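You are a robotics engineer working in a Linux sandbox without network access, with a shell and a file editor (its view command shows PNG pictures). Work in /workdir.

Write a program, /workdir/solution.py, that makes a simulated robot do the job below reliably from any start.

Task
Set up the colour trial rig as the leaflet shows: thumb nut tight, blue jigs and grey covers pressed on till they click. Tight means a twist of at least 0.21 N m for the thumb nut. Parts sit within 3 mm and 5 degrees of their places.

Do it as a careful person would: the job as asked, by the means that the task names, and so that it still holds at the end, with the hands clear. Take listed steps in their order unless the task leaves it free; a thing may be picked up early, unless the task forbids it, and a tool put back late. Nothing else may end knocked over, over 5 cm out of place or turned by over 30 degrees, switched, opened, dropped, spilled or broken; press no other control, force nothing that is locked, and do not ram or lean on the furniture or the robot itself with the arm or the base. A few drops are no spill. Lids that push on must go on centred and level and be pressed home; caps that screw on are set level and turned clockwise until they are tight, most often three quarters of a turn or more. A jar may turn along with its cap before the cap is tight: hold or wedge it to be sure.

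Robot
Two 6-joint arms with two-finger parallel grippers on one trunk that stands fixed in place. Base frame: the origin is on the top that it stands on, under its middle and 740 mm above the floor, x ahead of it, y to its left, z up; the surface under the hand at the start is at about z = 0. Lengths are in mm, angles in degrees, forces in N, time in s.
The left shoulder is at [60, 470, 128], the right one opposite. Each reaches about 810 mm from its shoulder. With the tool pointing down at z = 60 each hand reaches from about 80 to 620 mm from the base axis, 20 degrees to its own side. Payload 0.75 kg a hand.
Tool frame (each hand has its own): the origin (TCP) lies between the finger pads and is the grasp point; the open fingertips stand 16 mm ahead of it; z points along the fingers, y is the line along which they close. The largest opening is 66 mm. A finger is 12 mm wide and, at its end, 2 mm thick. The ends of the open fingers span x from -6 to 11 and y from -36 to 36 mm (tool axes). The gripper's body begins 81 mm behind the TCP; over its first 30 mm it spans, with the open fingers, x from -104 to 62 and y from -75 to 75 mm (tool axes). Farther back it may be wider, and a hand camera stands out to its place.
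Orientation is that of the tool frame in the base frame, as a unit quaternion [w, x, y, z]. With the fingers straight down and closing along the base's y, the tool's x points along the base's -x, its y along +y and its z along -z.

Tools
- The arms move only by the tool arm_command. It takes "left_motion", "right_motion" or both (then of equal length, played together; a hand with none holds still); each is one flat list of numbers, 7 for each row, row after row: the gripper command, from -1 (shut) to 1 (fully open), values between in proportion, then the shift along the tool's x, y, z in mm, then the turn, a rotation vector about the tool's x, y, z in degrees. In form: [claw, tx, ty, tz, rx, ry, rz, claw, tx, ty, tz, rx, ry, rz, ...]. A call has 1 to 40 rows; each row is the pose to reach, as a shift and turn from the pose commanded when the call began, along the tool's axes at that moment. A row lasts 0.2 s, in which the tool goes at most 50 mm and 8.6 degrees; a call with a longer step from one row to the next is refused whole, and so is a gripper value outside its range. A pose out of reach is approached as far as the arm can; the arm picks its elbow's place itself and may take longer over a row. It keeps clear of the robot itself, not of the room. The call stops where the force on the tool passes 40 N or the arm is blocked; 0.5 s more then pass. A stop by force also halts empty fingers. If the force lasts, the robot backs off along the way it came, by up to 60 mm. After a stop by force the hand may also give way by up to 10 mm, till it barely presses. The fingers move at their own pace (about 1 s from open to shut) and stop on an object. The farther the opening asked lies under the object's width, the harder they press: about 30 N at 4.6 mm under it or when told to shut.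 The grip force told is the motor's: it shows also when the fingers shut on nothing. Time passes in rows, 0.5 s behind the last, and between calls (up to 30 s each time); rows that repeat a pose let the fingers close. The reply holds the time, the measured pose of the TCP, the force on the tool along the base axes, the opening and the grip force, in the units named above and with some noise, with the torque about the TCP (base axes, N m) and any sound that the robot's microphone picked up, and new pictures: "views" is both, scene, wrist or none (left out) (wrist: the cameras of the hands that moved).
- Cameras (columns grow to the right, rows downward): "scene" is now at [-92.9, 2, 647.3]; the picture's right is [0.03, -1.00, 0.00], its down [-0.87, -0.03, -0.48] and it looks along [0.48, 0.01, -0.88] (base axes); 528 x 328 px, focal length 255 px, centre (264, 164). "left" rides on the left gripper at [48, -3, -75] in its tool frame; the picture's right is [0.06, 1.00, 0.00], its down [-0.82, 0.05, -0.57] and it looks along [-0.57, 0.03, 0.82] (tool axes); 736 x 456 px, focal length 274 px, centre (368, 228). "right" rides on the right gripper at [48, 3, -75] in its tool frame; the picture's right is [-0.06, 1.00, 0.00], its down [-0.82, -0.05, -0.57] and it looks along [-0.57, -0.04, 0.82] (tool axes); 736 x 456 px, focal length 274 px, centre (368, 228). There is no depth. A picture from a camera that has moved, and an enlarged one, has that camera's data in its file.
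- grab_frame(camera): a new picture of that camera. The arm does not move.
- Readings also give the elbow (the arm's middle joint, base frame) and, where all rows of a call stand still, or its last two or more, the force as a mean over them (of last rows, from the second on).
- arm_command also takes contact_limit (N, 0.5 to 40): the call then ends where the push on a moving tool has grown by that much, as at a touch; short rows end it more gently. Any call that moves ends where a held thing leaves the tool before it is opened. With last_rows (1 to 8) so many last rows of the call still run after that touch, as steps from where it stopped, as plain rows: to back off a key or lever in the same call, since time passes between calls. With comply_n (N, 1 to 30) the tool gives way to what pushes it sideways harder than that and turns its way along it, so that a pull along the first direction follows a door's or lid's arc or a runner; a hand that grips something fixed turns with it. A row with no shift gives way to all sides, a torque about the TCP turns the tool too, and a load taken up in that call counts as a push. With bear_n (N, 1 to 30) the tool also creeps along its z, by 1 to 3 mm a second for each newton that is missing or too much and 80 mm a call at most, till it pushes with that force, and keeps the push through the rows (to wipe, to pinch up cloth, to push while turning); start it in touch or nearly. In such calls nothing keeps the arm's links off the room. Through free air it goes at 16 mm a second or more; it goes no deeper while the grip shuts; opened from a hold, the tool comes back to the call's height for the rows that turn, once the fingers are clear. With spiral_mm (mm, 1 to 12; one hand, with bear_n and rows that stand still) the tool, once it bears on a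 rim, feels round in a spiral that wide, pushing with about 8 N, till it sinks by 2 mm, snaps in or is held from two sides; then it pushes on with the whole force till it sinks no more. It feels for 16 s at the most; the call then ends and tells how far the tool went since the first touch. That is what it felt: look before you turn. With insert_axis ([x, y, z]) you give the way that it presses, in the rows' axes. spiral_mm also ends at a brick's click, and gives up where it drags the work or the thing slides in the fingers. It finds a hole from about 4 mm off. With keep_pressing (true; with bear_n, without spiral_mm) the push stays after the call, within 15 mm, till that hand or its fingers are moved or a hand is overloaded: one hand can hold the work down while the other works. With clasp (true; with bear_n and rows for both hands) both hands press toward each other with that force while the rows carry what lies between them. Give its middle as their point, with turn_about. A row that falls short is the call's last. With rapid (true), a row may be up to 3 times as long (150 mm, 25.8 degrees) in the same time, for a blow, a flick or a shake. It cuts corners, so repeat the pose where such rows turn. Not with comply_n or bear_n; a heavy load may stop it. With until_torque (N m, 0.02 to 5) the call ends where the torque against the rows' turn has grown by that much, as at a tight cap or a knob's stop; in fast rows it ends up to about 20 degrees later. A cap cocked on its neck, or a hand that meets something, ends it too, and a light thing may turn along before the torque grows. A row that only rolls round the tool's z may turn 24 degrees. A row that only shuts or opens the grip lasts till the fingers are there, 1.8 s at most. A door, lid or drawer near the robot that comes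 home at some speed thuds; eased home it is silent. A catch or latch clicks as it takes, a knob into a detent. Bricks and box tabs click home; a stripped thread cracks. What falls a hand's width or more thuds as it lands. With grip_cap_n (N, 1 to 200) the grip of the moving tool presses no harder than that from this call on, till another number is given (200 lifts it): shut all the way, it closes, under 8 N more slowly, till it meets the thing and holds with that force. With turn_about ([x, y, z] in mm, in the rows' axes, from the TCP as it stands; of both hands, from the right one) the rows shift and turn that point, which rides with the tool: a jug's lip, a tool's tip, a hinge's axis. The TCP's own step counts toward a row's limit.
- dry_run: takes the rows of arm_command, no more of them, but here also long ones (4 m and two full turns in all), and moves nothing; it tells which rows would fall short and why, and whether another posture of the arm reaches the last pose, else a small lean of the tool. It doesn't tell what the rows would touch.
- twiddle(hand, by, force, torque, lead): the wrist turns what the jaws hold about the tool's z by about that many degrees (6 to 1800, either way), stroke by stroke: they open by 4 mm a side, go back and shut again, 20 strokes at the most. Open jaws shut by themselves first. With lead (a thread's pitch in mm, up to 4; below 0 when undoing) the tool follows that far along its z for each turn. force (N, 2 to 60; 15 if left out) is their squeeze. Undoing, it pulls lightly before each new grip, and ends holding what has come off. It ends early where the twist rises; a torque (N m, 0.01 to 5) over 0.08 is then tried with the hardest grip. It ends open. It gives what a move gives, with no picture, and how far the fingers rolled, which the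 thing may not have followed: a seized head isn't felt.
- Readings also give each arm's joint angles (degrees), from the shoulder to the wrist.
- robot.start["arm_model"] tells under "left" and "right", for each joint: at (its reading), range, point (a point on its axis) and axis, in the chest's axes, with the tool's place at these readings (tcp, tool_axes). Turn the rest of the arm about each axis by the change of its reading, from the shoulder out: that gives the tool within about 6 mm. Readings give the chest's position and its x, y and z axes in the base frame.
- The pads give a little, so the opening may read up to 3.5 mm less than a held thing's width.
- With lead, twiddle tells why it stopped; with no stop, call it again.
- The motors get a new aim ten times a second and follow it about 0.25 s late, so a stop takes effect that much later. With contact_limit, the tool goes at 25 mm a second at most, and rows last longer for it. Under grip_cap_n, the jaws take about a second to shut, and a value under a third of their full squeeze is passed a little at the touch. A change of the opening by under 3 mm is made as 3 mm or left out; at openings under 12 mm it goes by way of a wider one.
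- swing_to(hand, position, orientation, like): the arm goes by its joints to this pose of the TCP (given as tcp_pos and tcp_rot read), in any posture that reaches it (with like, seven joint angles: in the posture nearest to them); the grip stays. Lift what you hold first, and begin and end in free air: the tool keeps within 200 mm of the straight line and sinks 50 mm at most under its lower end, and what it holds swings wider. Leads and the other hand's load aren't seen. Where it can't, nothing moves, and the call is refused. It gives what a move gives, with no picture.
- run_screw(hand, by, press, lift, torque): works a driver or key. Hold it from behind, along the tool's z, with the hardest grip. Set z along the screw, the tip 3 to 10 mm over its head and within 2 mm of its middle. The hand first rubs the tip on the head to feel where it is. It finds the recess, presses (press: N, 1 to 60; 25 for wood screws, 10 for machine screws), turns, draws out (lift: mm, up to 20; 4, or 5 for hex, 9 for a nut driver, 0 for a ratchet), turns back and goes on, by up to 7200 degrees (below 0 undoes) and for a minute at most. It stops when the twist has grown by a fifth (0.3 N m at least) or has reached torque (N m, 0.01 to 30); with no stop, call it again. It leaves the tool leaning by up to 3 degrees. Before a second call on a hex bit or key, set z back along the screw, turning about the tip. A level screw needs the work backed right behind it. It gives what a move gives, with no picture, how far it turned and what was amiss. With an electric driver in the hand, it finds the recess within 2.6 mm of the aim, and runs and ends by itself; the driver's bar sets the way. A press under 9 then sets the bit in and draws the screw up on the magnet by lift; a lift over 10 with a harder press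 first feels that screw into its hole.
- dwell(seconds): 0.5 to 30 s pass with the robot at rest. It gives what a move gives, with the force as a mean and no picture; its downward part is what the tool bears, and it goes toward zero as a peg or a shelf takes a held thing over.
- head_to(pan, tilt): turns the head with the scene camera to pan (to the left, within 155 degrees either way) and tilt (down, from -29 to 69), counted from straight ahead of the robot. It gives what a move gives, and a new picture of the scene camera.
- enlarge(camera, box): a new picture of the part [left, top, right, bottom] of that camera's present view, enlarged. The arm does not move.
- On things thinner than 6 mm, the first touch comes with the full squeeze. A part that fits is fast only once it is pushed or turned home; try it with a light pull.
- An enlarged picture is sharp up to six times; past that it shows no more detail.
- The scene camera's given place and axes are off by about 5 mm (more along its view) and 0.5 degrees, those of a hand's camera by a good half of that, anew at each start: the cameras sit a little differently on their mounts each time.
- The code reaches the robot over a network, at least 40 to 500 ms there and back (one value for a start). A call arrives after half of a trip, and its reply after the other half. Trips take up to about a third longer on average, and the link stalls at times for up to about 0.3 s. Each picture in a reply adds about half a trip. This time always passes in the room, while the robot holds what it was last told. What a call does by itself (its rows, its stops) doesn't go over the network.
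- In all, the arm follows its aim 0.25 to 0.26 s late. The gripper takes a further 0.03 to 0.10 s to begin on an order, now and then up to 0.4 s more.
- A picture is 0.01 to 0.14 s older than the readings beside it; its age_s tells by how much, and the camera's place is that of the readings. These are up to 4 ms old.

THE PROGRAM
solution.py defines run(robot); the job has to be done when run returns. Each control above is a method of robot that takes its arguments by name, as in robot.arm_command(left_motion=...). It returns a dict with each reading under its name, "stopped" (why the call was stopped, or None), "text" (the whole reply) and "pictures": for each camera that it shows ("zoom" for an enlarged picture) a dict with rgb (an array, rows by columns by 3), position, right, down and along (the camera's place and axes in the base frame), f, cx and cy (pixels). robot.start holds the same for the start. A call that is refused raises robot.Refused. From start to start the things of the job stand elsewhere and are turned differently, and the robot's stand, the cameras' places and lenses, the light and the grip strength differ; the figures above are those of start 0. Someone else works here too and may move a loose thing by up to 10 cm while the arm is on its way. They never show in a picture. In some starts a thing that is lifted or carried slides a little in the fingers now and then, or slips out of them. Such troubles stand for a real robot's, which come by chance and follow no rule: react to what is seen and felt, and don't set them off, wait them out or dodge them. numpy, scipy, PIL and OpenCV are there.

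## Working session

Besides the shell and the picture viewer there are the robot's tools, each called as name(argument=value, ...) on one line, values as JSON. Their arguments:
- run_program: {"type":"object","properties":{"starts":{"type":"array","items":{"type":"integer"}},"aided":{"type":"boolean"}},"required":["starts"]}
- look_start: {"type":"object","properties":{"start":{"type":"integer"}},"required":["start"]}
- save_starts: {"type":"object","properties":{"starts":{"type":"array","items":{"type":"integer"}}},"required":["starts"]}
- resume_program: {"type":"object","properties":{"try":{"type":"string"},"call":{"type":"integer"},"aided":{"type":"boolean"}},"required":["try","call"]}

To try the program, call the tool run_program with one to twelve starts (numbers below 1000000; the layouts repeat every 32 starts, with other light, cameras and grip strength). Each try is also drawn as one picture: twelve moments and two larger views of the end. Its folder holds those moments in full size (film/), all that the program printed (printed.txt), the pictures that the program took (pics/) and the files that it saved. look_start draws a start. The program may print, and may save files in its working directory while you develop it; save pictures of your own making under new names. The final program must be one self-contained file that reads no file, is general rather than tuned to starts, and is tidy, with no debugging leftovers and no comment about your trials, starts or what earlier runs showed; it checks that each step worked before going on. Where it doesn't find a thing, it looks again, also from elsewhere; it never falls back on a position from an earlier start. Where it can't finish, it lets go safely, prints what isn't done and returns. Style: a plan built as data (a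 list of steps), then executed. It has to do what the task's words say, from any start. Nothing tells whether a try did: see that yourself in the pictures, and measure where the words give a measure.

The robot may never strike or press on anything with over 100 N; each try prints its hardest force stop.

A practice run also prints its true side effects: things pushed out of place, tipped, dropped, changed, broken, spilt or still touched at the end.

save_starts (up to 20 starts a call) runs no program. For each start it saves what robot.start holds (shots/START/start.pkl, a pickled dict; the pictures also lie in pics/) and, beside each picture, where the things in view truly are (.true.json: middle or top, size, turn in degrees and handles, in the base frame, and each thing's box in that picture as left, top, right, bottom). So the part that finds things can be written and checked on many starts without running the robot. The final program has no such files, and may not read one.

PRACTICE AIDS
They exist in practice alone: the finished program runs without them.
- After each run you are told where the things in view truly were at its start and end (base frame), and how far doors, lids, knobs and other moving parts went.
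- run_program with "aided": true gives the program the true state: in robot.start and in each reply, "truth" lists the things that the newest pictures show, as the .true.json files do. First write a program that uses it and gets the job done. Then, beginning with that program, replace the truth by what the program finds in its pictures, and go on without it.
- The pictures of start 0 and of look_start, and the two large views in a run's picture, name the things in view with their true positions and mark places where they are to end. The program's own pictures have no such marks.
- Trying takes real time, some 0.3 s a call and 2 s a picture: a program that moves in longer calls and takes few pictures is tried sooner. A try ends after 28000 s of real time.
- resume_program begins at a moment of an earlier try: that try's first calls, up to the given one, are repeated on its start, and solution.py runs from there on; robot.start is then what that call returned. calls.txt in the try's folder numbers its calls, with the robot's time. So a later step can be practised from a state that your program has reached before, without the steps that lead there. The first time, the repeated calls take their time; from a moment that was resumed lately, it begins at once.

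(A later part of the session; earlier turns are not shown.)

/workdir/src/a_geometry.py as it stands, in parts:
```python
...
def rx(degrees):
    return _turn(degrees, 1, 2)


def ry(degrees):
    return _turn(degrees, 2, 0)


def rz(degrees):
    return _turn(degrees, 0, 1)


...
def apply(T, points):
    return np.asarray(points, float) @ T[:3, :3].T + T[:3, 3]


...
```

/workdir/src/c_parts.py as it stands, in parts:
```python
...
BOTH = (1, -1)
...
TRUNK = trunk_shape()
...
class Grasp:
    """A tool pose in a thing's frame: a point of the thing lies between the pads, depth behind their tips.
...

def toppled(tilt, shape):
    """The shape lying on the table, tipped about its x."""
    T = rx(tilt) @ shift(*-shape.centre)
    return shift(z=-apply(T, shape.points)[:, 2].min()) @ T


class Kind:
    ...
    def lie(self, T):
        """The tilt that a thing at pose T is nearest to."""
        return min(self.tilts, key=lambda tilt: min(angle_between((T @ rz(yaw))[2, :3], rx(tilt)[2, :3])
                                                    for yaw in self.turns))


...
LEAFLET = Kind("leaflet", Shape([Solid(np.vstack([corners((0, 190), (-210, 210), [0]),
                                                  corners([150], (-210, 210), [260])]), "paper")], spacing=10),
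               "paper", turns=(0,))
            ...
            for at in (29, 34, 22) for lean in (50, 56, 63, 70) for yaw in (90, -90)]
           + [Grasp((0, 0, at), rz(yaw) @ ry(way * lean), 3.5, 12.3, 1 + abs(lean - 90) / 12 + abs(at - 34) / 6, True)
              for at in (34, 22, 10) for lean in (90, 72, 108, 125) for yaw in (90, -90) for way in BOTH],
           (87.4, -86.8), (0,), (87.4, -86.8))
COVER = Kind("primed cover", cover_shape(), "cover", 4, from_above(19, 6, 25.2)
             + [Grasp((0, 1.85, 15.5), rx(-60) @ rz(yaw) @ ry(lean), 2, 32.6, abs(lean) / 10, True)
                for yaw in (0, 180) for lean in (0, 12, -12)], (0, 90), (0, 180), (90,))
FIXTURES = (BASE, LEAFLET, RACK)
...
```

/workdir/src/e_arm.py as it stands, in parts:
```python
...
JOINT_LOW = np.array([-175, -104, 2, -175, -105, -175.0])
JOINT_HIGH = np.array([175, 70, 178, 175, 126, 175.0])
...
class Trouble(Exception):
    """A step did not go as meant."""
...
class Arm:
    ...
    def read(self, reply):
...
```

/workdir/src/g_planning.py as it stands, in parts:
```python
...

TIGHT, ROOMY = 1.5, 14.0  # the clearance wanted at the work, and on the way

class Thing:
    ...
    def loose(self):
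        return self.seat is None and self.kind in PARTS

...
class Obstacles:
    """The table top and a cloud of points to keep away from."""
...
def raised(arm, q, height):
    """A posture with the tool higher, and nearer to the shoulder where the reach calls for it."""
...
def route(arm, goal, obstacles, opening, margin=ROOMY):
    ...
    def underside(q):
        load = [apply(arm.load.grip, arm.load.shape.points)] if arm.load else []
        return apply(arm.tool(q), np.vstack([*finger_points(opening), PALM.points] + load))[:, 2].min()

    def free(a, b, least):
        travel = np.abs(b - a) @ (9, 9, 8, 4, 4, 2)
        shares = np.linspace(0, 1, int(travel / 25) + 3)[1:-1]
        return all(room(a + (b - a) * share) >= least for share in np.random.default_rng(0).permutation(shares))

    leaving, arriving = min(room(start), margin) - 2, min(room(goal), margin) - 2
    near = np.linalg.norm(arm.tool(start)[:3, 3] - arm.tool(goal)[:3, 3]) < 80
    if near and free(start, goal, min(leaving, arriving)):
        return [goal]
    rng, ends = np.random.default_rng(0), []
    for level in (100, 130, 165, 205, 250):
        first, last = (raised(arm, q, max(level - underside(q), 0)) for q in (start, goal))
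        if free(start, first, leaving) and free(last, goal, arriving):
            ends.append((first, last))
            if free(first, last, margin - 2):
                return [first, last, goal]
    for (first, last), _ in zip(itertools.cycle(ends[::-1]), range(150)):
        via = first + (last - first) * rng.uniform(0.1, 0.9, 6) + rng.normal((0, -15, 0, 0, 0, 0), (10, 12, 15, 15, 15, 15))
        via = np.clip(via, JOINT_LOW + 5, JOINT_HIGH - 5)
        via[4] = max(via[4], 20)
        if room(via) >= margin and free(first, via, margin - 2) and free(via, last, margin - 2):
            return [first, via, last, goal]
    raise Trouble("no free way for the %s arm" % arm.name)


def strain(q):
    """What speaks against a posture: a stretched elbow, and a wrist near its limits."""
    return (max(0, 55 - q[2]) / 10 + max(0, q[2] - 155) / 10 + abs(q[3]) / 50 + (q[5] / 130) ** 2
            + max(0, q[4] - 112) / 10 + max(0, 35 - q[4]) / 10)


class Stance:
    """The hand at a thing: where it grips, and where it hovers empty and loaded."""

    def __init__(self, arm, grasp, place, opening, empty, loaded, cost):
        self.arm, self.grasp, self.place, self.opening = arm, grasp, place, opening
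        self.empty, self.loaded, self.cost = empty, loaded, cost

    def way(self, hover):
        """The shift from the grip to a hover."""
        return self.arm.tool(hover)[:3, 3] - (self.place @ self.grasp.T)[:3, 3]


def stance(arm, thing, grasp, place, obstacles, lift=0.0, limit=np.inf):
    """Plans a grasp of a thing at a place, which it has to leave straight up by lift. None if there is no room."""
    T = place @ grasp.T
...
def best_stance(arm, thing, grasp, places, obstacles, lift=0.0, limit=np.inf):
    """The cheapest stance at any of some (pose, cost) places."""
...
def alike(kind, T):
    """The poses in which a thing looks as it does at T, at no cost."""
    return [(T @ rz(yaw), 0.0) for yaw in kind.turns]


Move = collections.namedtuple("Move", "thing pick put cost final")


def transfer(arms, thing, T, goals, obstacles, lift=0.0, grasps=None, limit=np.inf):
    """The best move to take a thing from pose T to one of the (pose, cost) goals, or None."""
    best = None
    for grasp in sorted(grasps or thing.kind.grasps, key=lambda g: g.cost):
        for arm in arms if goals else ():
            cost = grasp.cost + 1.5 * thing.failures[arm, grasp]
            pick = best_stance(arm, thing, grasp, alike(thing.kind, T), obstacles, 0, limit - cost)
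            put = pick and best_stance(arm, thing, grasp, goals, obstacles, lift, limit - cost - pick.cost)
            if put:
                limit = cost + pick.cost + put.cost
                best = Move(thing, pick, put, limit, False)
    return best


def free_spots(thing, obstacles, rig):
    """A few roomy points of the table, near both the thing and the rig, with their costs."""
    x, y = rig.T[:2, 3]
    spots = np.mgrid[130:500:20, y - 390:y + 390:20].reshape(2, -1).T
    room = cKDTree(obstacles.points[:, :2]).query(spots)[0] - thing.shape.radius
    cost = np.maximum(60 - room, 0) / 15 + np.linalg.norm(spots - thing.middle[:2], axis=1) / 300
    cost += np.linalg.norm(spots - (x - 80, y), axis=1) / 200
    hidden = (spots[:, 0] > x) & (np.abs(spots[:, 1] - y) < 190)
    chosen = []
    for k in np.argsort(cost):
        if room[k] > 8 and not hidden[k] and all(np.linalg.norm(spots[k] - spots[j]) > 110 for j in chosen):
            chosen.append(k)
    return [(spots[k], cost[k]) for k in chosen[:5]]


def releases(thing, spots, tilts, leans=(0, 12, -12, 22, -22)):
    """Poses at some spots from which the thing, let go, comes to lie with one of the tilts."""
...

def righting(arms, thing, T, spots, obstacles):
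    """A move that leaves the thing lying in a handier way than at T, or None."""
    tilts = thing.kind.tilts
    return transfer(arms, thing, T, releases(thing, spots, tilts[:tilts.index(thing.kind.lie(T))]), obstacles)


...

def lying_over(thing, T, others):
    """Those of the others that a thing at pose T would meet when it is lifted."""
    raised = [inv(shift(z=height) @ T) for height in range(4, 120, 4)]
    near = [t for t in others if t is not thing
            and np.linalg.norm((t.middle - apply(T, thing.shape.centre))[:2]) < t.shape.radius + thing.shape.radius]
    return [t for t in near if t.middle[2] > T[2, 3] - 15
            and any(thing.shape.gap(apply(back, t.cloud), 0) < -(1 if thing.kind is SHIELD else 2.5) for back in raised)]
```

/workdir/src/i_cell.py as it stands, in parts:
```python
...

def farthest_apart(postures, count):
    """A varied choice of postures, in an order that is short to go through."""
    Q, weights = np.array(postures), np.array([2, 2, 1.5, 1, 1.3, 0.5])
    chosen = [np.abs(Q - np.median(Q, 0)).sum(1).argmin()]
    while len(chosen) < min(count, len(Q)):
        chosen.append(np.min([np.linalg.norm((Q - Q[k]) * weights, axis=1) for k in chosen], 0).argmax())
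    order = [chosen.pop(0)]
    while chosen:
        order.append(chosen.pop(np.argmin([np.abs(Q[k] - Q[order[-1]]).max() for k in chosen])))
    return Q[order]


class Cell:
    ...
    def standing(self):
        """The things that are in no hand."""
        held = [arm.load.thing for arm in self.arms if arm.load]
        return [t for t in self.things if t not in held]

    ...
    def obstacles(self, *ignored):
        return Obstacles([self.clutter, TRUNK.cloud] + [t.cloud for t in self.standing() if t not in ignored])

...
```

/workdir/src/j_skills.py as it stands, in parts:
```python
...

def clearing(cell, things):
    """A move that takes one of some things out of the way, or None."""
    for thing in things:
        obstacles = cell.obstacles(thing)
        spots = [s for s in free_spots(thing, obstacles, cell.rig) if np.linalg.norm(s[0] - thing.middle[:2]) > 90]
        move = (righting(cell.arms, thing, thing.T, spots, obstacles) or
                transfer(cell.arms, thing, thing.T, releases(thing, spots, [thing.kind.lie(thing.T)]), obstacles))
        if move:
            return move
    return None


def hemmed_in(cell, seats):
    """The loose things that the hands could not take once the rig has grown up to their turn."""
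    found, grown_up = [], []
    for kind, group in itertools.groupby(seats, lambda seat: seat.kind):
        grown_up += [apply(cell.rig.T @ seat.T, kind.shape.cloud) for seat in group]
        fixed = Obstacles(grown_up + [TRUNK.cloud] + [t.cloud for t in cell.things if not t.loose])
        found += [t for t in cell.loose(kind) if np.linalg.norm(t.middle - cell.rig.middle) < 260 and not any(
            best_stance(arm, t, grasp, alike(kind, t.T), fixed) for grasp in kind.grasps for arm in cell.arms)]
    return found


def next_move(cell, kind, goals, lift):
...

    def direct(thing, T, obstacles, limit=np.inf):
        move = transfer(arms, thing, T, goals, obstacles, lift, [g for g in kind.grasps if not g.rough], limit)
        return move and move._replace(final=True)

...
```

View /tmp/m1.png

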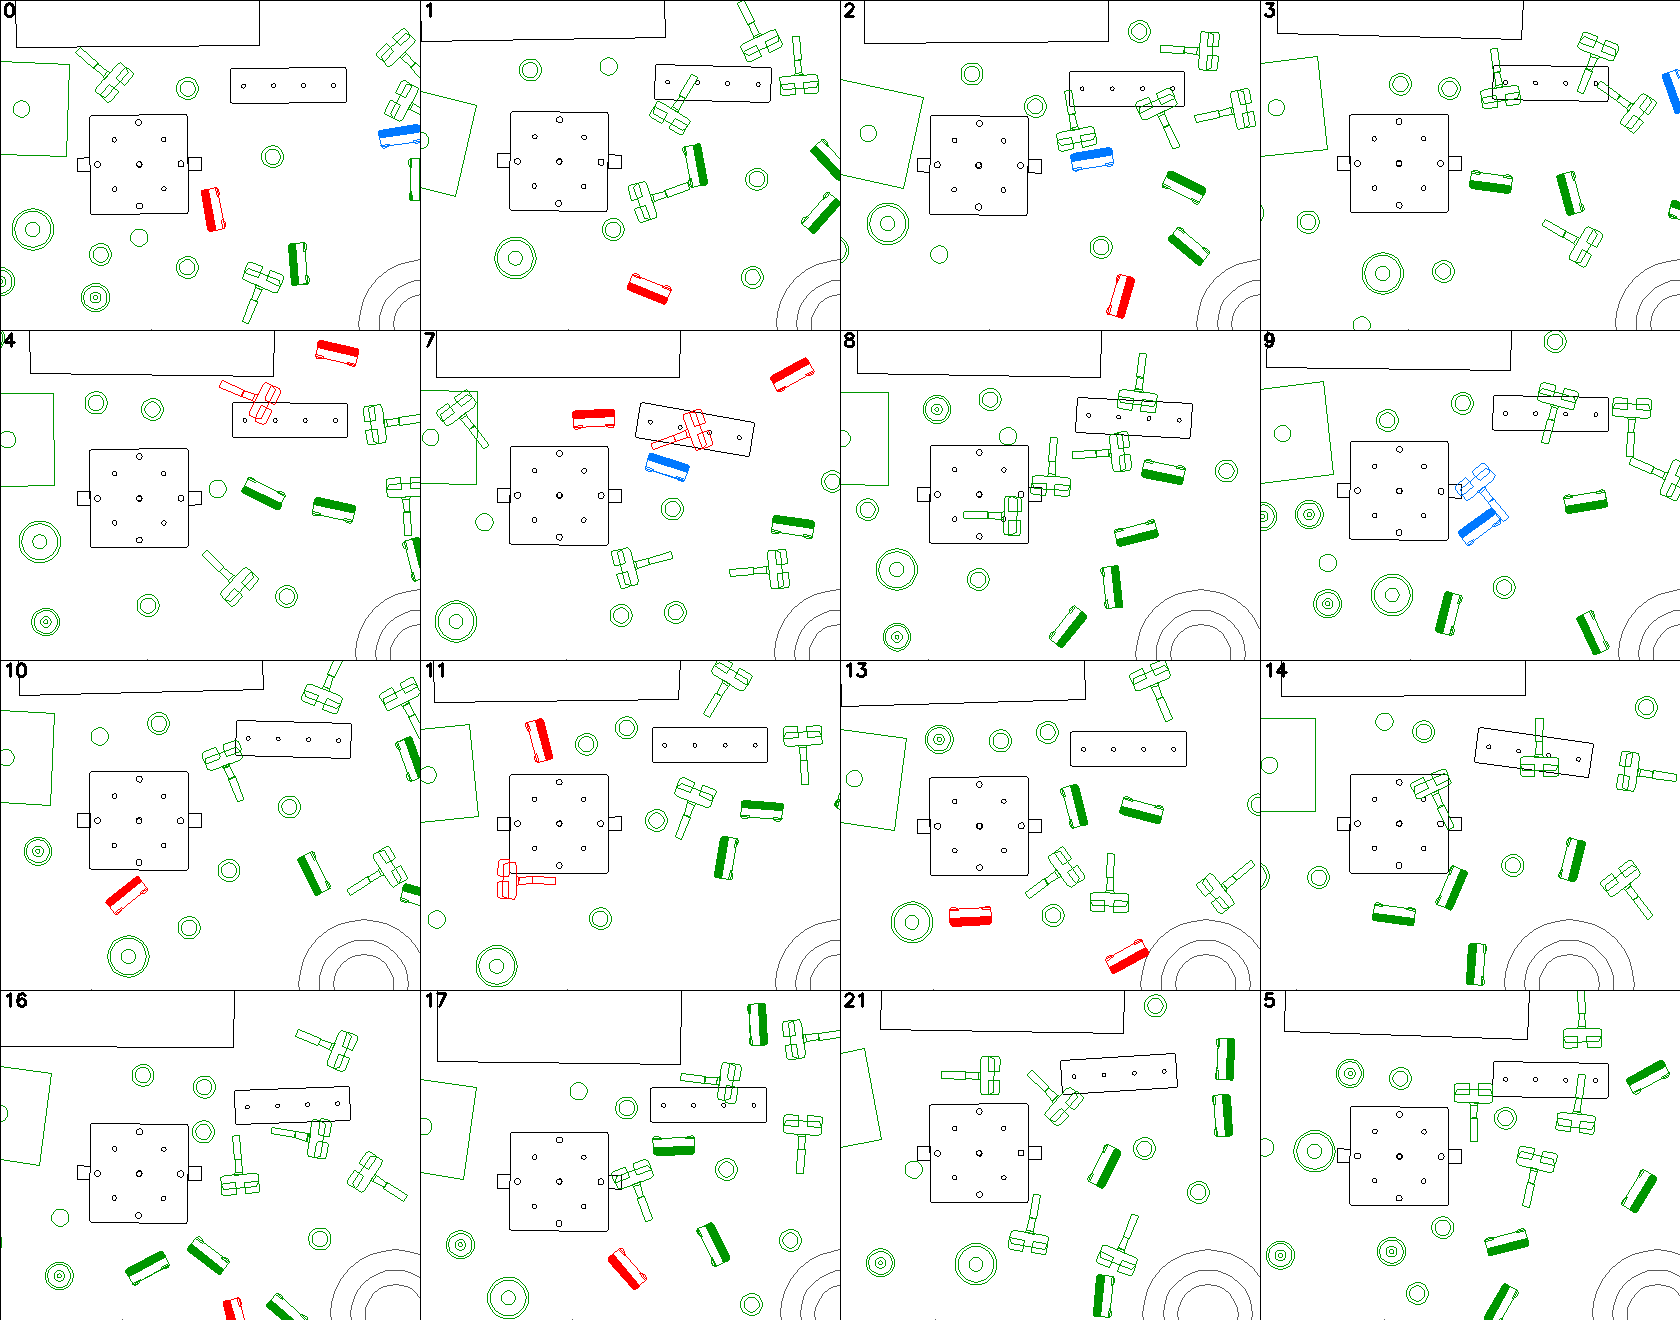

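```bash
cd /workdir && python3 - <<'E'
p='src/c_parts.py'; s=open(p).read()
s=s.replace('''def toppled(''','''def across_channel(edge, centre, radius, slant, depth, places, leans):
    """Grasps of a channel on its side, between the upper wall's edge (y, z) and the round back (z, radius).
    The tool slants toward the back."""
    side, a = np.sign(edge[0]), np.radians(slant)
    width = radius + abs(edge[0]) * np.sin(a) + (centre - edge[1]) * np.cos(a)
    y, z = (0, centre) + (radius - width / 2) * np.array([-side * np.sin(a), np.cos(a)])
    return [Grasp((along, y, z), rx(side * (slant - 90)) @ rz(yaw) @ ry(lean), depth - abs(lean) / 10, width,
                  2 - slant / 15 + abs(lean) / 10 + abs(along) / 10, True)
            for along in places for yaw in (0, 180) for lean in leans]


def toppled(''')
s=s.replace('''           + [Grasp((0, 0, at), rz(yaw) @ ry(way * lean), 3.5, 12.3, 1 + abs(lean - 90) / 12 + abs(at - 34) / 6, True)
              for at in (34, 22, 10) for lean in (90, 72, 108, 125) for yaw in (90, -90) for way in BOTH],
''','''           + [Grasp((0, 0, at), rz(yaw) @ ry(way * lean), 3.5, 12.3, 1 + abs(lean - 90) / 12 + abs(at - 34) / 6, True)
              for at in (34, 22, 10) for lean in (90, 72, 108, 125) for yaw in (90, -90) for way in BOTH]
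           + [g for edge in ((10, 67.3), (-10, 81)) for slant, depth in ((0, 5), (20, 3))
              for g in across_channel(edge, 90, 10, slant, depth, (19, -19), (0, 25, -25))],
''')
s=s.replace('''             + [Grasp((0, 1.85, 15.5), rx(-60) @ rz(yaw) @ ry(lean), 2, 32.6, abs(lean) / 10, True)
                for yaw in (0, 180) for lean in (0, 12, -12)], (0, 90), (0, 180), (90,))''','''             + across_channel((12.6, 2.9), 18.7, 12.6, 30, 2, [0], [0])
             + [g for slant, depth in ((15, 5.5), (0, 10.4))
                for g in across_channel((12.6, 2.9), 18.7, 12.6, slant, depth, (0, 13, -13), (0, 20, -20, 35, -35))],
             (0, 90), (0, 180), (90,))''')
open(p,'w').write(s)

p='src/g_planning.py'; s=open(p).read()
i=s.index('    rng, ends = '); j=s.index('def strain')
s=s[:i]+'''    for level in (100, 130, 165, 205, 250):
        first, last = (raised(arm, q, max(level - underside(q), 0)) for q in (start, goal))
        if free(start, first, leaving) and free(last, goal, arriving) and free(first, last, margin - 2):
            return [first, last, goal]
    way = explore(start, goal, lambda a, b: free(a, b, min(leaving, arriving)))
    if way is None:
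        raise Trouble("no free way for the %s arm" % arm.name)
    return way


def explore(start, goal, free):
    """Grows trees of free moves from both ends till they meet. Returns the shortened way, or None."""
    rng, trees = np.random.default_rng(0), ([[start]], [[goal]])

    def nearest(tree, q):
        return min(tree, key=lambda branch: np.abs(branch[-1] - q) @ JOINT_REACH)

    for turn in range(1200):
        aim = start + (goal - start) * rng.uniform(-0.1, 1.1, 6) + rng.normal((0, -15, 0, 0, 0, 0), (14, 14, 18, 18, 18, 18))
        aim = np.clip(aim, np.r_[JOINT_LOW[:4] + 5, 20, -170], JOINT_HIGH - 5)
        branch = nearest(trees[turn % 2], aim)
        q = branch[-1] + (aim - branch[-1]) * min(1, 200 / (np.abs(aim - branch[-1]) @ JOINT_REACH))
        if free(branch[-1], q):
            trees[turn % 2].append(branch + [q])
            other = nearest(trees[1 - turn % 2], q)
            if free(q, other[-1]):
                way, short = (branch + [q] + other[::-1])[::1 - turn % 2 * 2], []
                while len(way) > 1:
                    way = way[next(k for k in range(len(way) - 1, 0, -1) if k == 1 or free(way[0], way[k])):]
                    short.append(way[0])
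                return short
    return None


'''+s[j:]
s=s.replace('''        travel = np.abs(b - a) @ (9, 9, 8, 4, 4, 2)
        shares = np.linspace(0, 1, int(travel / 25) + 3)[1:-1]''','''        shares = np.linspace(0, 1, int(np.abs(b - a) @ JOINT_REACH / 25) + 3)[1:]''')
s=s.replace("TIGHT, ROOMY =","JOINT_REACH = np.array([9, 9, 8, 4, 4, 2])  # about how far the hand goes for a degree of each joint\nTIGHT, ROOMY =")
i=s.index('def transfer'); j=s.index('def free_spots')
s=s[:i]+'''class Destination:
    """Some (pose, cost) places for a thing; it remembers the best stance there for each arm and grasp."""

    def __init__(self, thing, places, obstacles, lift=0.0, final=False):
        self.thing, self.obstacles, self.final = thing, obstacles, final
        self.grasps = sorted((g for g in thing.kind.grasps if places and not (final and g.rough)), key=lambda g: g.cost)
        self.stance = functools.cache(lambda arm, grasp: best_stance(arm, thing, grasp, places, obstacles, lift))

    def move(self, arms, T, limit=np.inf):
        """The best move that brings the thing here from pose T, or None."""
        thing, best = self.thing, None
        for grasp, arm in itertools.product(self.grasps, arms):
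            cost = grasp.cost + 1.5 * thing.failures[arm, grasp]
            pick = cost < limit and best_stance(arm, thing, grasp, alike(thing.kind, T), self.obstacles, 0, limit - cost)
            put = pick and self.stance(arm, grasp)
            if put and cost + pick.cost + put.cost < limit:
                limit = cost + pick.cost + put.cost
                best = Move(thing, pick, put, limit, self.final)
        return best


'''+s[j:]
i=s.index('def righting'); j=s.index('def lying_over')
s=s[:i]+'''def righting(thing, spots, obstacles):
    """The destination at which a thing comes to lie in a handier way than now."""
    tilts = thing.kind.tilts
    return Destination(thing, releases(thing, spots, tilts[:tilts.index(thing.kind.lie(thing.T))]), obstacles)


def restaging(arms, thing, spots, obstacles, onward):
    """The destination at which a thing lies as it does now, but can go on to one of the onward destinations."""
    places, known = [], {}
    for place, cost in releases(thing, spots, [thing.kind.lie(thing.T)], (0,)):
        key = tuple(np.r_[place[:2, 3], 10 * place[:3, 2], 10 * place[:3, 0] * (not thing.shape.round)].round())
        if key not in known:
            known[key] = next(filter(None, (d.move(arms, place, EASY[d.final]) for d in onward)), None)
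        if known[key]:
            places.append((place, cost + known[key].cost))
    return Destination(thing, places, obstacles)


'''+s[j:]
s=s.replace('Move = collections','EASY = {True: 7.5, False: 14.0}  # the most that a good move costs, to the rig or to the table\nMove = collections')
open(p,'w').write(s)

p='src/j_skills.py'; s=open(p).read()
s=s.replace('''        move = (righting(cell.arms, thing, thing.T, spots, obstacles) or
                transfer(cell.arms, thing, thing.T, releases(thing, spots, [thing.kind.lie(thing.T)]), obstacles))
''','''        as_it_lies = Destination(thing, releases(thing, spots, [thing.kind.lie(thing.T)]), obstacles)
        move = righting(thing, spots, obstacles).move(cell.arms, thing.T) or as_it_lies.move(cell.arms, thing.T)
''')
i=s.index('    def direct('); j=s.index('    for thing in things:\n        move = clearing')
s=s[:i]+'''    def options(thing):
        """Ways to move a thing, the shortest first."""
        obstacles = cell.obstacles(thing)
        direct = Destination(thing, goals, obstacles, lift, final=True)
        yield direct.move(arms, thing.T, EASY[True])
        spots = free_spots(thing, obstacles, cell.rig)
        righted = righting(thing, spots, obstacles)
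        yield righted.move(arms, thing.T, EASY[False])
        yield restaging(arms, thing, spots, obstacles, (direct, righted)).move(arms, thing.T) if takeable(
            arms, thing, obstacles) else None
        yield direct.move(arms, thing.T) or righted.move(arms, thing.T)

    things = things or list(covered)
    for moves in zip(*map(options, things)):
        if any(moves):
            return min(filter(None, moves), key=lambda m: m.cost - m.thing.seen_close + 3 * (m.thing.merit == 0))
'''+s[j:]
s=s.replace('''        found += [t for t in cell.loose(kind) if np.linalg.norm(t.middle - cell.rig.middle) < 260 and not any(
            best_stance(arm, t, grasp, alike(kind, t.T), fixed) for grasp in kind.grasps for arm in cell.arms)]
''','''        found += [t for t in cell.loose(kind)
                  if np.linalg.norm(t.middle - cell.rig.middle) < 260 and not takeable(cell.arms, t, fixed, 6)]
''')
s=s.replace('''def clearing(''','''def takeable(arms, thing, obstacles, limit=np.inf):
    return any(best_stance(arm, thing, grasp, alike(thing.kind, thing.T), obstacles, 0, limit - grasp.cost)
               for grasp in thing.kind.grasps for arm in arms)


def clearing(''')
open(p,'w').write(s)
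p='src/i_cell.py'; s=open(p).read()
s=s.replace('''        return Obstacles([self.clutter, TRUNK.cloud] + [t.cloud for t in self.standing() if t not in ignored])''','''        wall = [apply(t.T, WALL) for t in self.things if t.kind is LEAFLET]
        return Obstacles([self.clutter, TRUNK.cloud] + wall + [t.cloud for t in self.standing() if t not in ignored])''')
s=s.replace('''def farthest_apart''','''WALL = np.mgrid[180:181, -800:800:16, 8:400:16].reshape(3, -1).T  # behind the leaflet, in its frame


def farthest_apart''')
open(p,'w').write(s)
E
python3 dev/build.py all dev/harness.py dev/x_t2.py && (timeout 560 python3 dev/plan.py 0 1 2 3 4 5 6 7 > /tmp/a.txt & timeout 560 python3 dev/plan.py 8 9 10 11 13 14 16 17 21; wait; cat /tmp/a.txt)
```

```text
1992 lines
8 39s HEM-jig wheR:0/0 spiR:0/0 spiL:2/1 spiR:4/2 spiL:6/4 shiL:20/5 nutR:1/2 conR:2/1 conR:0/0 conR:2/1 conR:4/2 jigR:3/4 jigR:9/6 jigR:5/5 ~jigR:87/12[8s] jigR:1/4 ~covR:8/8 covR:2/3 ~covR:9/9 covR:0/1 ~covR:9/10 covR:0/0 ~covR:9/10 covR:0/0
9 97s wheL:2/1 spiL:0/0 spiL:0/0 spiL:4/2 spiL:6/3 shiL:24/1 nutL:0/2 conL:4/3 conR:4/2 conR:2/1 conL:6/4 jigR:1/3 jigR:1/5 ~jigR:27/11[13s] jigR:3/4 ~jigR:78/12[6s] jigL:1/4 ~covR:8/7 covL:2/2 ~covR:9/8 covL:6/4 ~covR:9/10 covR:4/4 ~covR:60/15[46s] ~covR:8/8 covR:2/1
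10 77s wheR:0/0 spiL:4/2 spiL:2/1 spiL:6/6 spiL:6/4 shiL:20/4 nutR:4/4 conR:2/1 conR:0/0 conR:0/0 conR:2/1 jigR:1/3 jigR:9/5 jigR:3/4 jigR:5/7 ~covR:9/8 covR:4/3 ~covR:9/8 covR:0/1 ~covR:8/8 covR:0/1 ~covL:47/15[49s] ~covR:8/7 covR:0/0
11 32s HEM-cover ~jigL:75/10 wheL:2/1 spiL:0/0 spiL:0/0 spiL:4/2 spiL:2/1 shiL:24/1 nutL:0/2 conL:0/1 conR:4/2 conR:2/1 conR:2/2 jigR:1/3 jigL:1/5 jigR:5/5 ~jigR:27/10[10s] jigR:1/4 ~covR:9/8 covR:7/6 ~covR:9/8 covR:6/4 ~covR:8/8 covR:4/4 ~covR:8/9 covR:2/2
13 165s wheR:0/0 spiR:4/2 spiL:2/1 spiR:7/5 spiL:6/4 shiL:20/4 nutL:4/5 conR:2/1 conR:0/0 conR:0/0 conR:0/0 jigR:1/4 jigR:7/6 jigR:3/5 ~jigR:24/10[9s] jigR:1/5 ~covR:8/8 covR:4/3 ~covR:9/9 covR:0/1 ~covR:45/12[79s] ~covR:9/7 covR:0/0 ~covR:45/14[50s] ~covR:9/7 covR:0/0
14 38s HEM-jig wheR:4/3 spiR:2/1 spiL:6/3 spiR:6/5 ~spiL:2/5 spiR:2/2 shiR:28/4 nutR:0/1 conR:0/0 conR:0/0 conR:0/0 conR:0/0 jigR:1/3 jigR:3/5 jigR:5/6 ~jigR:40/14[7s] jigR:1/5 ~covR:9/7 covR:0/0 ~covR:9/7 covR:0/0 ~covR:8/8 covR:0/1 ~covR:8/9 covR:0/0
0 80s HEM-jig wheL:0/1 spiL:0/0 spiL:0/0 spiL:4/2 spiL:2/1 shiL:24/1 nutL:0/2 conL:0/0 conL:0/0 conR:2/1 conR:2/1 jigR:1/4 jigL:1/5 jigR:1/4 jigR:1/5 ~covR:9/8 covL:7/5 ~covR:9/8 covR:6/4 ~covR:8/9 covR:4/4 ~covR:50/16[49s] ~covR:8/8 covR:2/1
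1 75s wheL:2/1 spiL:0/0 spiL:0/0 spiL:6/3 spiL:0/1 shiL:32/1 nutR:2/3 conL:2/1 conL:2/1 conR:2/1 conR:0/0 jigR:1/3 jigR:7/7 jigR:5/6 ~jigR:24/10[8s] jigR:1/5 ~covR:8/8 covR:7/6 ~covR:9/9 covR:4/4 ~covR:8/9 covR:4/4 ~covR:45/13[50s] ~covR:9/7 covR:2/2
2 70s wheL:0/1 spiL:0/0 spiL:0/0 spiL:4/2 spiL:2/1 shiL:0/2 nutL:0/2 conL:4/2 conR:4/2 conR:2/1 conR:0/0 jigR:1/3 jigR:1/5 jigR:1/4 jigR:9/7 ~covR:8/8 covR:7/6 ~covR:8/8 covL:0/0 ~covR:9/8 covR:4/3 ~covR:45/14[49s] ~covR:9/7 covR:2/2
3 60s wheL:2/1 spiL:0/0 spiL:0/0 spiL:4/2 spiL:2/1 shiL:24/1 nutL:0/2 conL:0/0 conL:0/0 conR:2/1 conL:2/3 jigR:1/4 ~jigR:24/9[24s] jigR:1/4 jigR:15/7 ~jigR:81/12[9s] jigR:1/4 ~covR:9/8 covR:7/6 ~covR:8/8 covR:6/5 ~covR:9/9 covR:4/4 ~covR:8/9 covR:2/1
4 64s wheL:0/1 spiL:0/0 spiL:0/0 spiL:4/2 spiL:2/1 shiL:24/1 nutR:2/2 conL:0/0 conL:2/1 conR:2/1 conR:4/2 jigR:1/3 jigR:3/6 jigR:1/7 ~jigR:84/13[6s] jigR:1/4 ~covR:8/8 covR:7/7 ~covR:8/8 covL:0/2 ~covR:8/9 covR:4/3 ~covR:45/16[40s] ~covR:9/8 covR:2/1
5 46s wheL:2/2 spiL:2/1 spiL:0/0 spiL:6/3 spiL:2/2 shiL:18/2 nutL:2/3 conL:2/1 conR:2/1 conR:0/0 conR:2/2 jigR:3/4 jigR:5/6 jigR:1/6 ~jigR:27/11[10s] jigR:1/4 ~covR:8/7 covL:4/4 ~covR:9/8 covL:2/1 ~covR:9/8 covR:2/2 ~covR:8/9 covR:0/0
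6 40s wheR:2/1 spiL:4/2 spiL:2/1 spiL:6/6 spiL:6/4 shiL:20/4 nutR:0/2 conR:2/1 conR:0/0 conR:0/0 conR:0/0 jigR:3/3 jigR:5/5 jigR:1/5 ~jigR:24/9[12s] jigR:1/5 ~covR:9/8 covR:4/3 ~covR:9/8 covR:2/1 ~covR:8/8 covR:0/1 ~covR:9/11 covR:0/0
```

```bash
cd /workdir && ls -la . src dev && wc -l src/* && cat src/a_geometry.py src/b_shapes.py
```

```text
.:
total 128
drwxr-xr-x  8 agent agent  4096 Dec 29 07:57 .
drwxr-xr-x 22 root  root   4096 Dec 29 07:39 ..
drwxr-xr-x  2 agent agent  4096 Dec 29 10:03 dev
drwxr-xr-x  2 agent agent  4096 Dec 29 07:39 pics
drwxr-xr-x 36 agent agent  4096 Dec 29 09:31 runs
drwxr-xr-x 40 agent agent  4096 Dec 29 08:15 shots
-rw-r--r--  1 agent agent 96664 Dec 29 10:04 solution.py
drwxr-xr-x  2 agent agent  4096 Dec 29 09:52 src
drwxr-xr-x  3 agent agent  4096 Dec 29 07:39 start0

dev:
total 2648
drwxr-xr-x 2 agent agent    4096 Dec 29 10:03 .
drwxr-xr-x 8 agent agent    4096 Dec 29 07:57 ..
-rw-r--r-- 1 agent agent     438 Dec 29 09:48 build.py
-rw-r--r-- 1 agent agent    2578 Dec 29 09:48 cal1.py
-rw-r--r-- 1 agent agent    1275 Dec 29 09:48 cal2.py
-rw-r--r-- 1 agent agent    2846 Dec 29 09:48 cal3.py
-rw-r--r-- 1 agent agent    1439 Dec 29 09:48 cal4.py
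-rw-r--r-- 1 agent agent 2457718 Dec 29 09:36 col.pkl
-rw-r--r-- 1 agent agent    1963 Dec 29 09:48 col.py
-rw-r--r-- 1 agent agent     706 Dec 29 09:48 d2.py
-rw-r--r-- 1 agent agent     842 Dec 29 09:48 d3.py
-rw-r--r-- 1 agent agent    1504 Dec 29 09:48 det.py
-rw-r--r-- 1 agent agent    1786 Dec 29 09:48 dv.py
-rw-r--r-- 1 agent agent    1342 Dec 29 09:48 fake.py
-rw-r--r-- 1 agent agent    1006 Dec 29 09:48 fing.py
-rw-r--r-- 1 agent agent    2041 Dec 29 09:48 fing2.py
-rw-r--r-- 1 agent agent    1368 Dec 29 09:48 gridhand.py
-rw-r--r-- 1 agent agent    6766 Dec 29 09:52 harness.py
-rw-r--r-- 1 agent agent    3005 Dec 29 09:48 kf.py
-rw-r--r-- 1 agent agent   61660 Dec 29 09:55 layouts17.pkl
-rw-r--r-- 1 agent agent    7114 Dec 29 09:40 layouts2.pkl
-rw-r--r-- 1 agent agent   32748 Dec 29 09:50 layouts9.pkl
-rw-r--r-- 1 agent agent    3782 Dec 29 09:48 lib0.py
-rw-r--r-- 1 agent agent    2522 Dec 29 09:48 m1.py
-rw-r--r-- 1 agent agent    2426 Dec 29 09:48 m2.py
-rw-r--r-- 1 agent agent    3458 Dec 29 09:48 m3.py
-rw-r--r-- 1 agent agent     955 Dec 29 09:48 mont.py
-rw-r--r-- 1 agent agent    2254 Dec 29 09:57 plan.py
-rw-r--r-- 1 agent agent    1926 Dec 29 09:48 shapefit.py
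-rw-r--r-- 1 agent agent    1129 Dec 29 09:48 stiff.py
-rw-r--r-- 1 agent agent    1857 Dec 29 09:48 sv.py
-rw-r--r-- 1 agent agent     394 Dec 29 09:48 t1.py
-rw-r--r-- 1 agent agent    1383 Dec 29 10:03 top.py
-rw-r--r-- 1 agent agent     795 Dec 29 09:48 x_fric.py
-rw-r--r-- 1 agent agent    3363 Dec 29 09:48 x_orbit.py
-rw-r--r-- 1 agent agent     868 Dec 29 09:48 x_survey.py
-rw-r--r-- 1 agent agent    2733 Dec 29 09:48 x_t1.py
-rw-r--r-- 1 agent agent    1404 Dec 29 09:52 x_t2.py

src:
total 116
drwxr-xr-x 2 agent agent  4096 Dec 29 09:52 .
drwxr-xr-x 8 agent agent  4096 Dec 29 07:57 ..
-rw-r--r-- 1 agent agent  2137 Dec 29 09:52 a_geometry.py
-rw-r--r-- 1 agent agent  4810 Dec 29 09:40 b_shapes.py
-rw-r--r-- 1 agent agent  9344 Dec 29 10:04 c_parts.py
-rw-r--r-- 1 agent agent  9011 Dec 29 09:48 d_vision.py
-rw-r--r-- 1 agent agent 10808 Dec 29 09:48 e_arm.py
-rw-r--r-- 1 agent agent  4092 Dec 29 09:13 f_calibration.py
-rw-r--r-- 1 agent agent 13004 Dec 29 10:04 g_planning.py
-rw-r--r-- 1 agent agent 13253 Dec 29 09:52 h_survey.py
-rw-r--r-- 1 agent agent 10216 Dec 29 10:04 i_cell.py
-rw-r--r-- 1 agent agent  8184 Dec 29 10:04 j_skills.py
-rw-r--r-- 1 agent agent  3618 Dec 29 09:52 k_assembly.py
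   95 src/a_geometry.py
  108 src/b_shapes.py
  167 src/c_parts.py
  186 src/d_vision.py
  224 src/e_arm.py
   86 src/f_calibration.py
  274 src/g_planning.py
  243 src/h_survey.py
  204 src/i_cell.py
  187 src/j_skills.py
   80 src/k_assembly.py
 1854 total
import collections
import functools
import itertools

import cv2
import numpy as np
from scipy import ndimage
from scipy.optimize import least_squares
from scipy.spatial import ConvexHull, cKDTree
from scipy.spatial.transform import Rotation

# --------------------------------------------------------------------------
# Rigid transforms (4 x 4, mm and degrees)
# --------------------------------------------------------------------------

UP = np.array([0.0, 0.0, 1.0])


def pose(R=None, p=(0, 0, 0)):
    T = np.eye(4)
    if R is not None:
        T[:3, :3] = R
    T[:3, 3] = p
    return T


def shift(x=0.0, y=0.0, z=0.0):
    return pose(None, (x, y, z))


def _turn(degrees, i, j):
    c, s = np.cos(np.radians(degrees)), np.sin(np.radians(degrees))
    T = np.eye(4)
    T[i, i], T[i, j], T[j, i], T[j, j] = c, -s, s, c
    return T


def rx(degrees):
    return _turn(degrees, 1, 2)


def ry(degrees):
    return _turn(degrees, 2, 0)


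def rz(degrees):
    return _turn(degrees, 0, 1)


def inv(T):
    return pose(T[:3, :3].T, -T[:3, :3].T @ T[:3, 3])


def apply(T, points):
    return np.asarray(points, float) @ T[:3, :3].T + T[:3, 3]


def from_twist(v):
    """A shift v[:3] and a rotation vector v[3:] as a transform."""
    return pose(cv2.Rodrigues(np.radians(np.asarray(v[3:], float)))[0], v[:3])


def to_twist(T):
    return np.r_[T[:3, 3], Rotation.from_matrix(T[:3, :3]).as_rotvec(degrees=True)]


def unit(v):
    v = np.asarray(v, float)
    return v / np.maximum(np.linalg.norm(v, axis=-1, keepdims=True), 1e-9)


def wrap(degrees, period=360.0):
    return (degrees + period / 2) % period - period / 2


def heading(v):
    return float(np.degrees(np.arctan2(v[1], v[0])))


def angle_between(a, b):
    return float(np.degrees(np.arccos(np.clip(unit(a) @ unit(b), -1, 1))))


def swing(a, b):
    """The smallest rotation that takes direction a to direction b."""
    return from_twist(np.r_[0, 0, 0, unit(np.cross(a, b)) * angle_between(a, b)])


def about(point, T):
    """The transform T, carried out about a point."""
    return shift(*point) @ T @ shift(*-np.asarray(point, float))


DOWN = ry(180)

# --------------------------------------------------------------------------
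# Shapes: unions of convex solids, with the curves that show on them
# --------------------------------------------------------------------------


class Solid:
    """A convex body. Its tag names its material."""

    def __init__(self, points, tag):
        hull = ConvexHull(points)
        self.points = np.asarray(points, float)[hull.vertices]
        self.planes = np.unique(np.round(hull.equations, 5), axis=0)
        self.facets, self.normals = hull.points[hull.simplices], hull.equations[:, :3]
        self.low, self.high = self.points.min(0), self.points.max(0)
        self.centre = (self.low + self.high) / 2
        self.radius = np.linalg.norm(self.points - self.centre, axis=1).max()
        self.tag = tag

    def gap(self, points, reach):
        """How far the nearest of the points lies outside the body (reach at the most)."""
        near = points[np.all((points > self.low - reach) & (points < self.high + reach), axis=1)]
        return (near @ self.planes[:, :3].T + self.planes[:, 3]).max(1).min(initial=reach)

    def surface(self, spacing):
        """Points spread over the body's faces, with their normals."""
        samples = []
        for facet, normal in zip(self.facets, self.normals):
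            n = int(np.linalg.norm(facet - np.roll(facet, 1, 0), axis=1).max() / spacing * 1.5) + 1
            a, b = np.triu_indices(n + 1)
            samples.append(np.c_[np.c_[a, b - a, n - b] @ facet / n, np.tile(normal, (len(a), 1))])
        samples = np.random.default_rng(0).permutation(np.vstack(samples))
        return samples[np.unique(np.floor(samples[:, :3] / spacing), axis=0, return_index=True)[1]]

    def entry(self, eye, rays):
        """How far along each unit ray the body begins (inf where it is missed)."""
        out = np.full(len(rays), np.inf)
        to_centre = self.centre - eye
        near = to_centre @ to_centre - (rays @ to_centre) ** 2 < self.radius ** 2
        if near.any():
            slope = rays[near] @ self.planes[:, :3].T
            slope[np.abs(slope) < 1e-9] = 1e-9
            t = -(self.planes[:, :3] @ eye + self.planes[:, 3]) / slope
            first = np.where(slope < 0, t, 0).max(1)
            last = np.where(slope > 0, t, np.inf).min(1)
            out[near] = np.where(first < last, first, np.inf)
        return out


class Shape:
    def __init__(self, solids, curves=(), spacing=3.0):
        self.solids, self.curves, self.spacing = list(solids), list(curves), spacing
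        self.points = np.vstack([s.points for s in self.solids] + self.curves)
        self.centre = (self.points.min(0) + self.points.max(0)) / 2
        self.radius = np.linalg.norm(self.points - self.centre, axis=1).max()
        self.round = np.hypot(*self.points[:, :2].T).max() < 1.001 * np.abs(self.points[:, :2]).max(0).min()

    def gap(self, points, reach):
        return min(s.gap(points, reach) for s in self.solids) if len(points) else reach

    def cloud(self):
        return np.vstack([s.surface(self.spacing)[:, :3] for s in self.solids])

    def entry(self, T, eye, rays):
        """Distance to the shape at pose T along world rays, and the solid that is met."""
        eye, rays = apply(inv(T), eye), rays @ T[:3, :3]
        t = np.array([s.entry(eye, rays) for s in self.solids] + [np.full(len(rays), np.inf)])
        return t.min(0), t.argmin(0)


def joined(members):
    """One shape from (shape, pose) pairs."""
    return Shape([Solid(apply(T, s.points), s.tag) for shape, T in members for s in shape.solids],
                 [apply(T, curve) for shape, T in members for curve in shape.curves])


def ring(radius, z, at=(0, 0), n=32):
    a = np.arange(n) * 2 * np.pi / n
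    return np.c_[at[0] + radius * np.cos(a), at[1] + radius * np.sin(a), np.full(n, float(z))]


def turned(profile, tag, at=(0, 0), n=32):
    """A convex body of revolution from (radius, height) pairs."""
    return Solid(np.vstack([ring(r, z, at, n) for r, z in profile]), tag)


def corners(x, y, z):
    return np.array([(a, b, c) for a in x for b in y for c in z], float)


def box(x, y, z, tag):
    return Solid(corners(x, y, z), tag)


def circle(radius, z, at=(0, 0), n=32):
    return ring(radius, z, at, n)[np.r_[:n, 0]]


def bevelled(x, y, height, bevel, tag):
    a, b, inner = x - bevel, y - bevel, (bevel, height - bevel)
    return Solid(np.vstack([corners((-x, x), (-b, b), inner), corners((-a, a), (-y, y), inner),
                            corners((-a, a), (-b, b), (0, height))]), tag)


def arch(x, radius, z):
    """A half circle across y that bulges upward from height z."""
    a = np.radians(np.arange(0, 181, 18))
    return np.c_[np.full(len(a), float(x)), radius * np.cos(a), z + radius * np.sin(a)]
```

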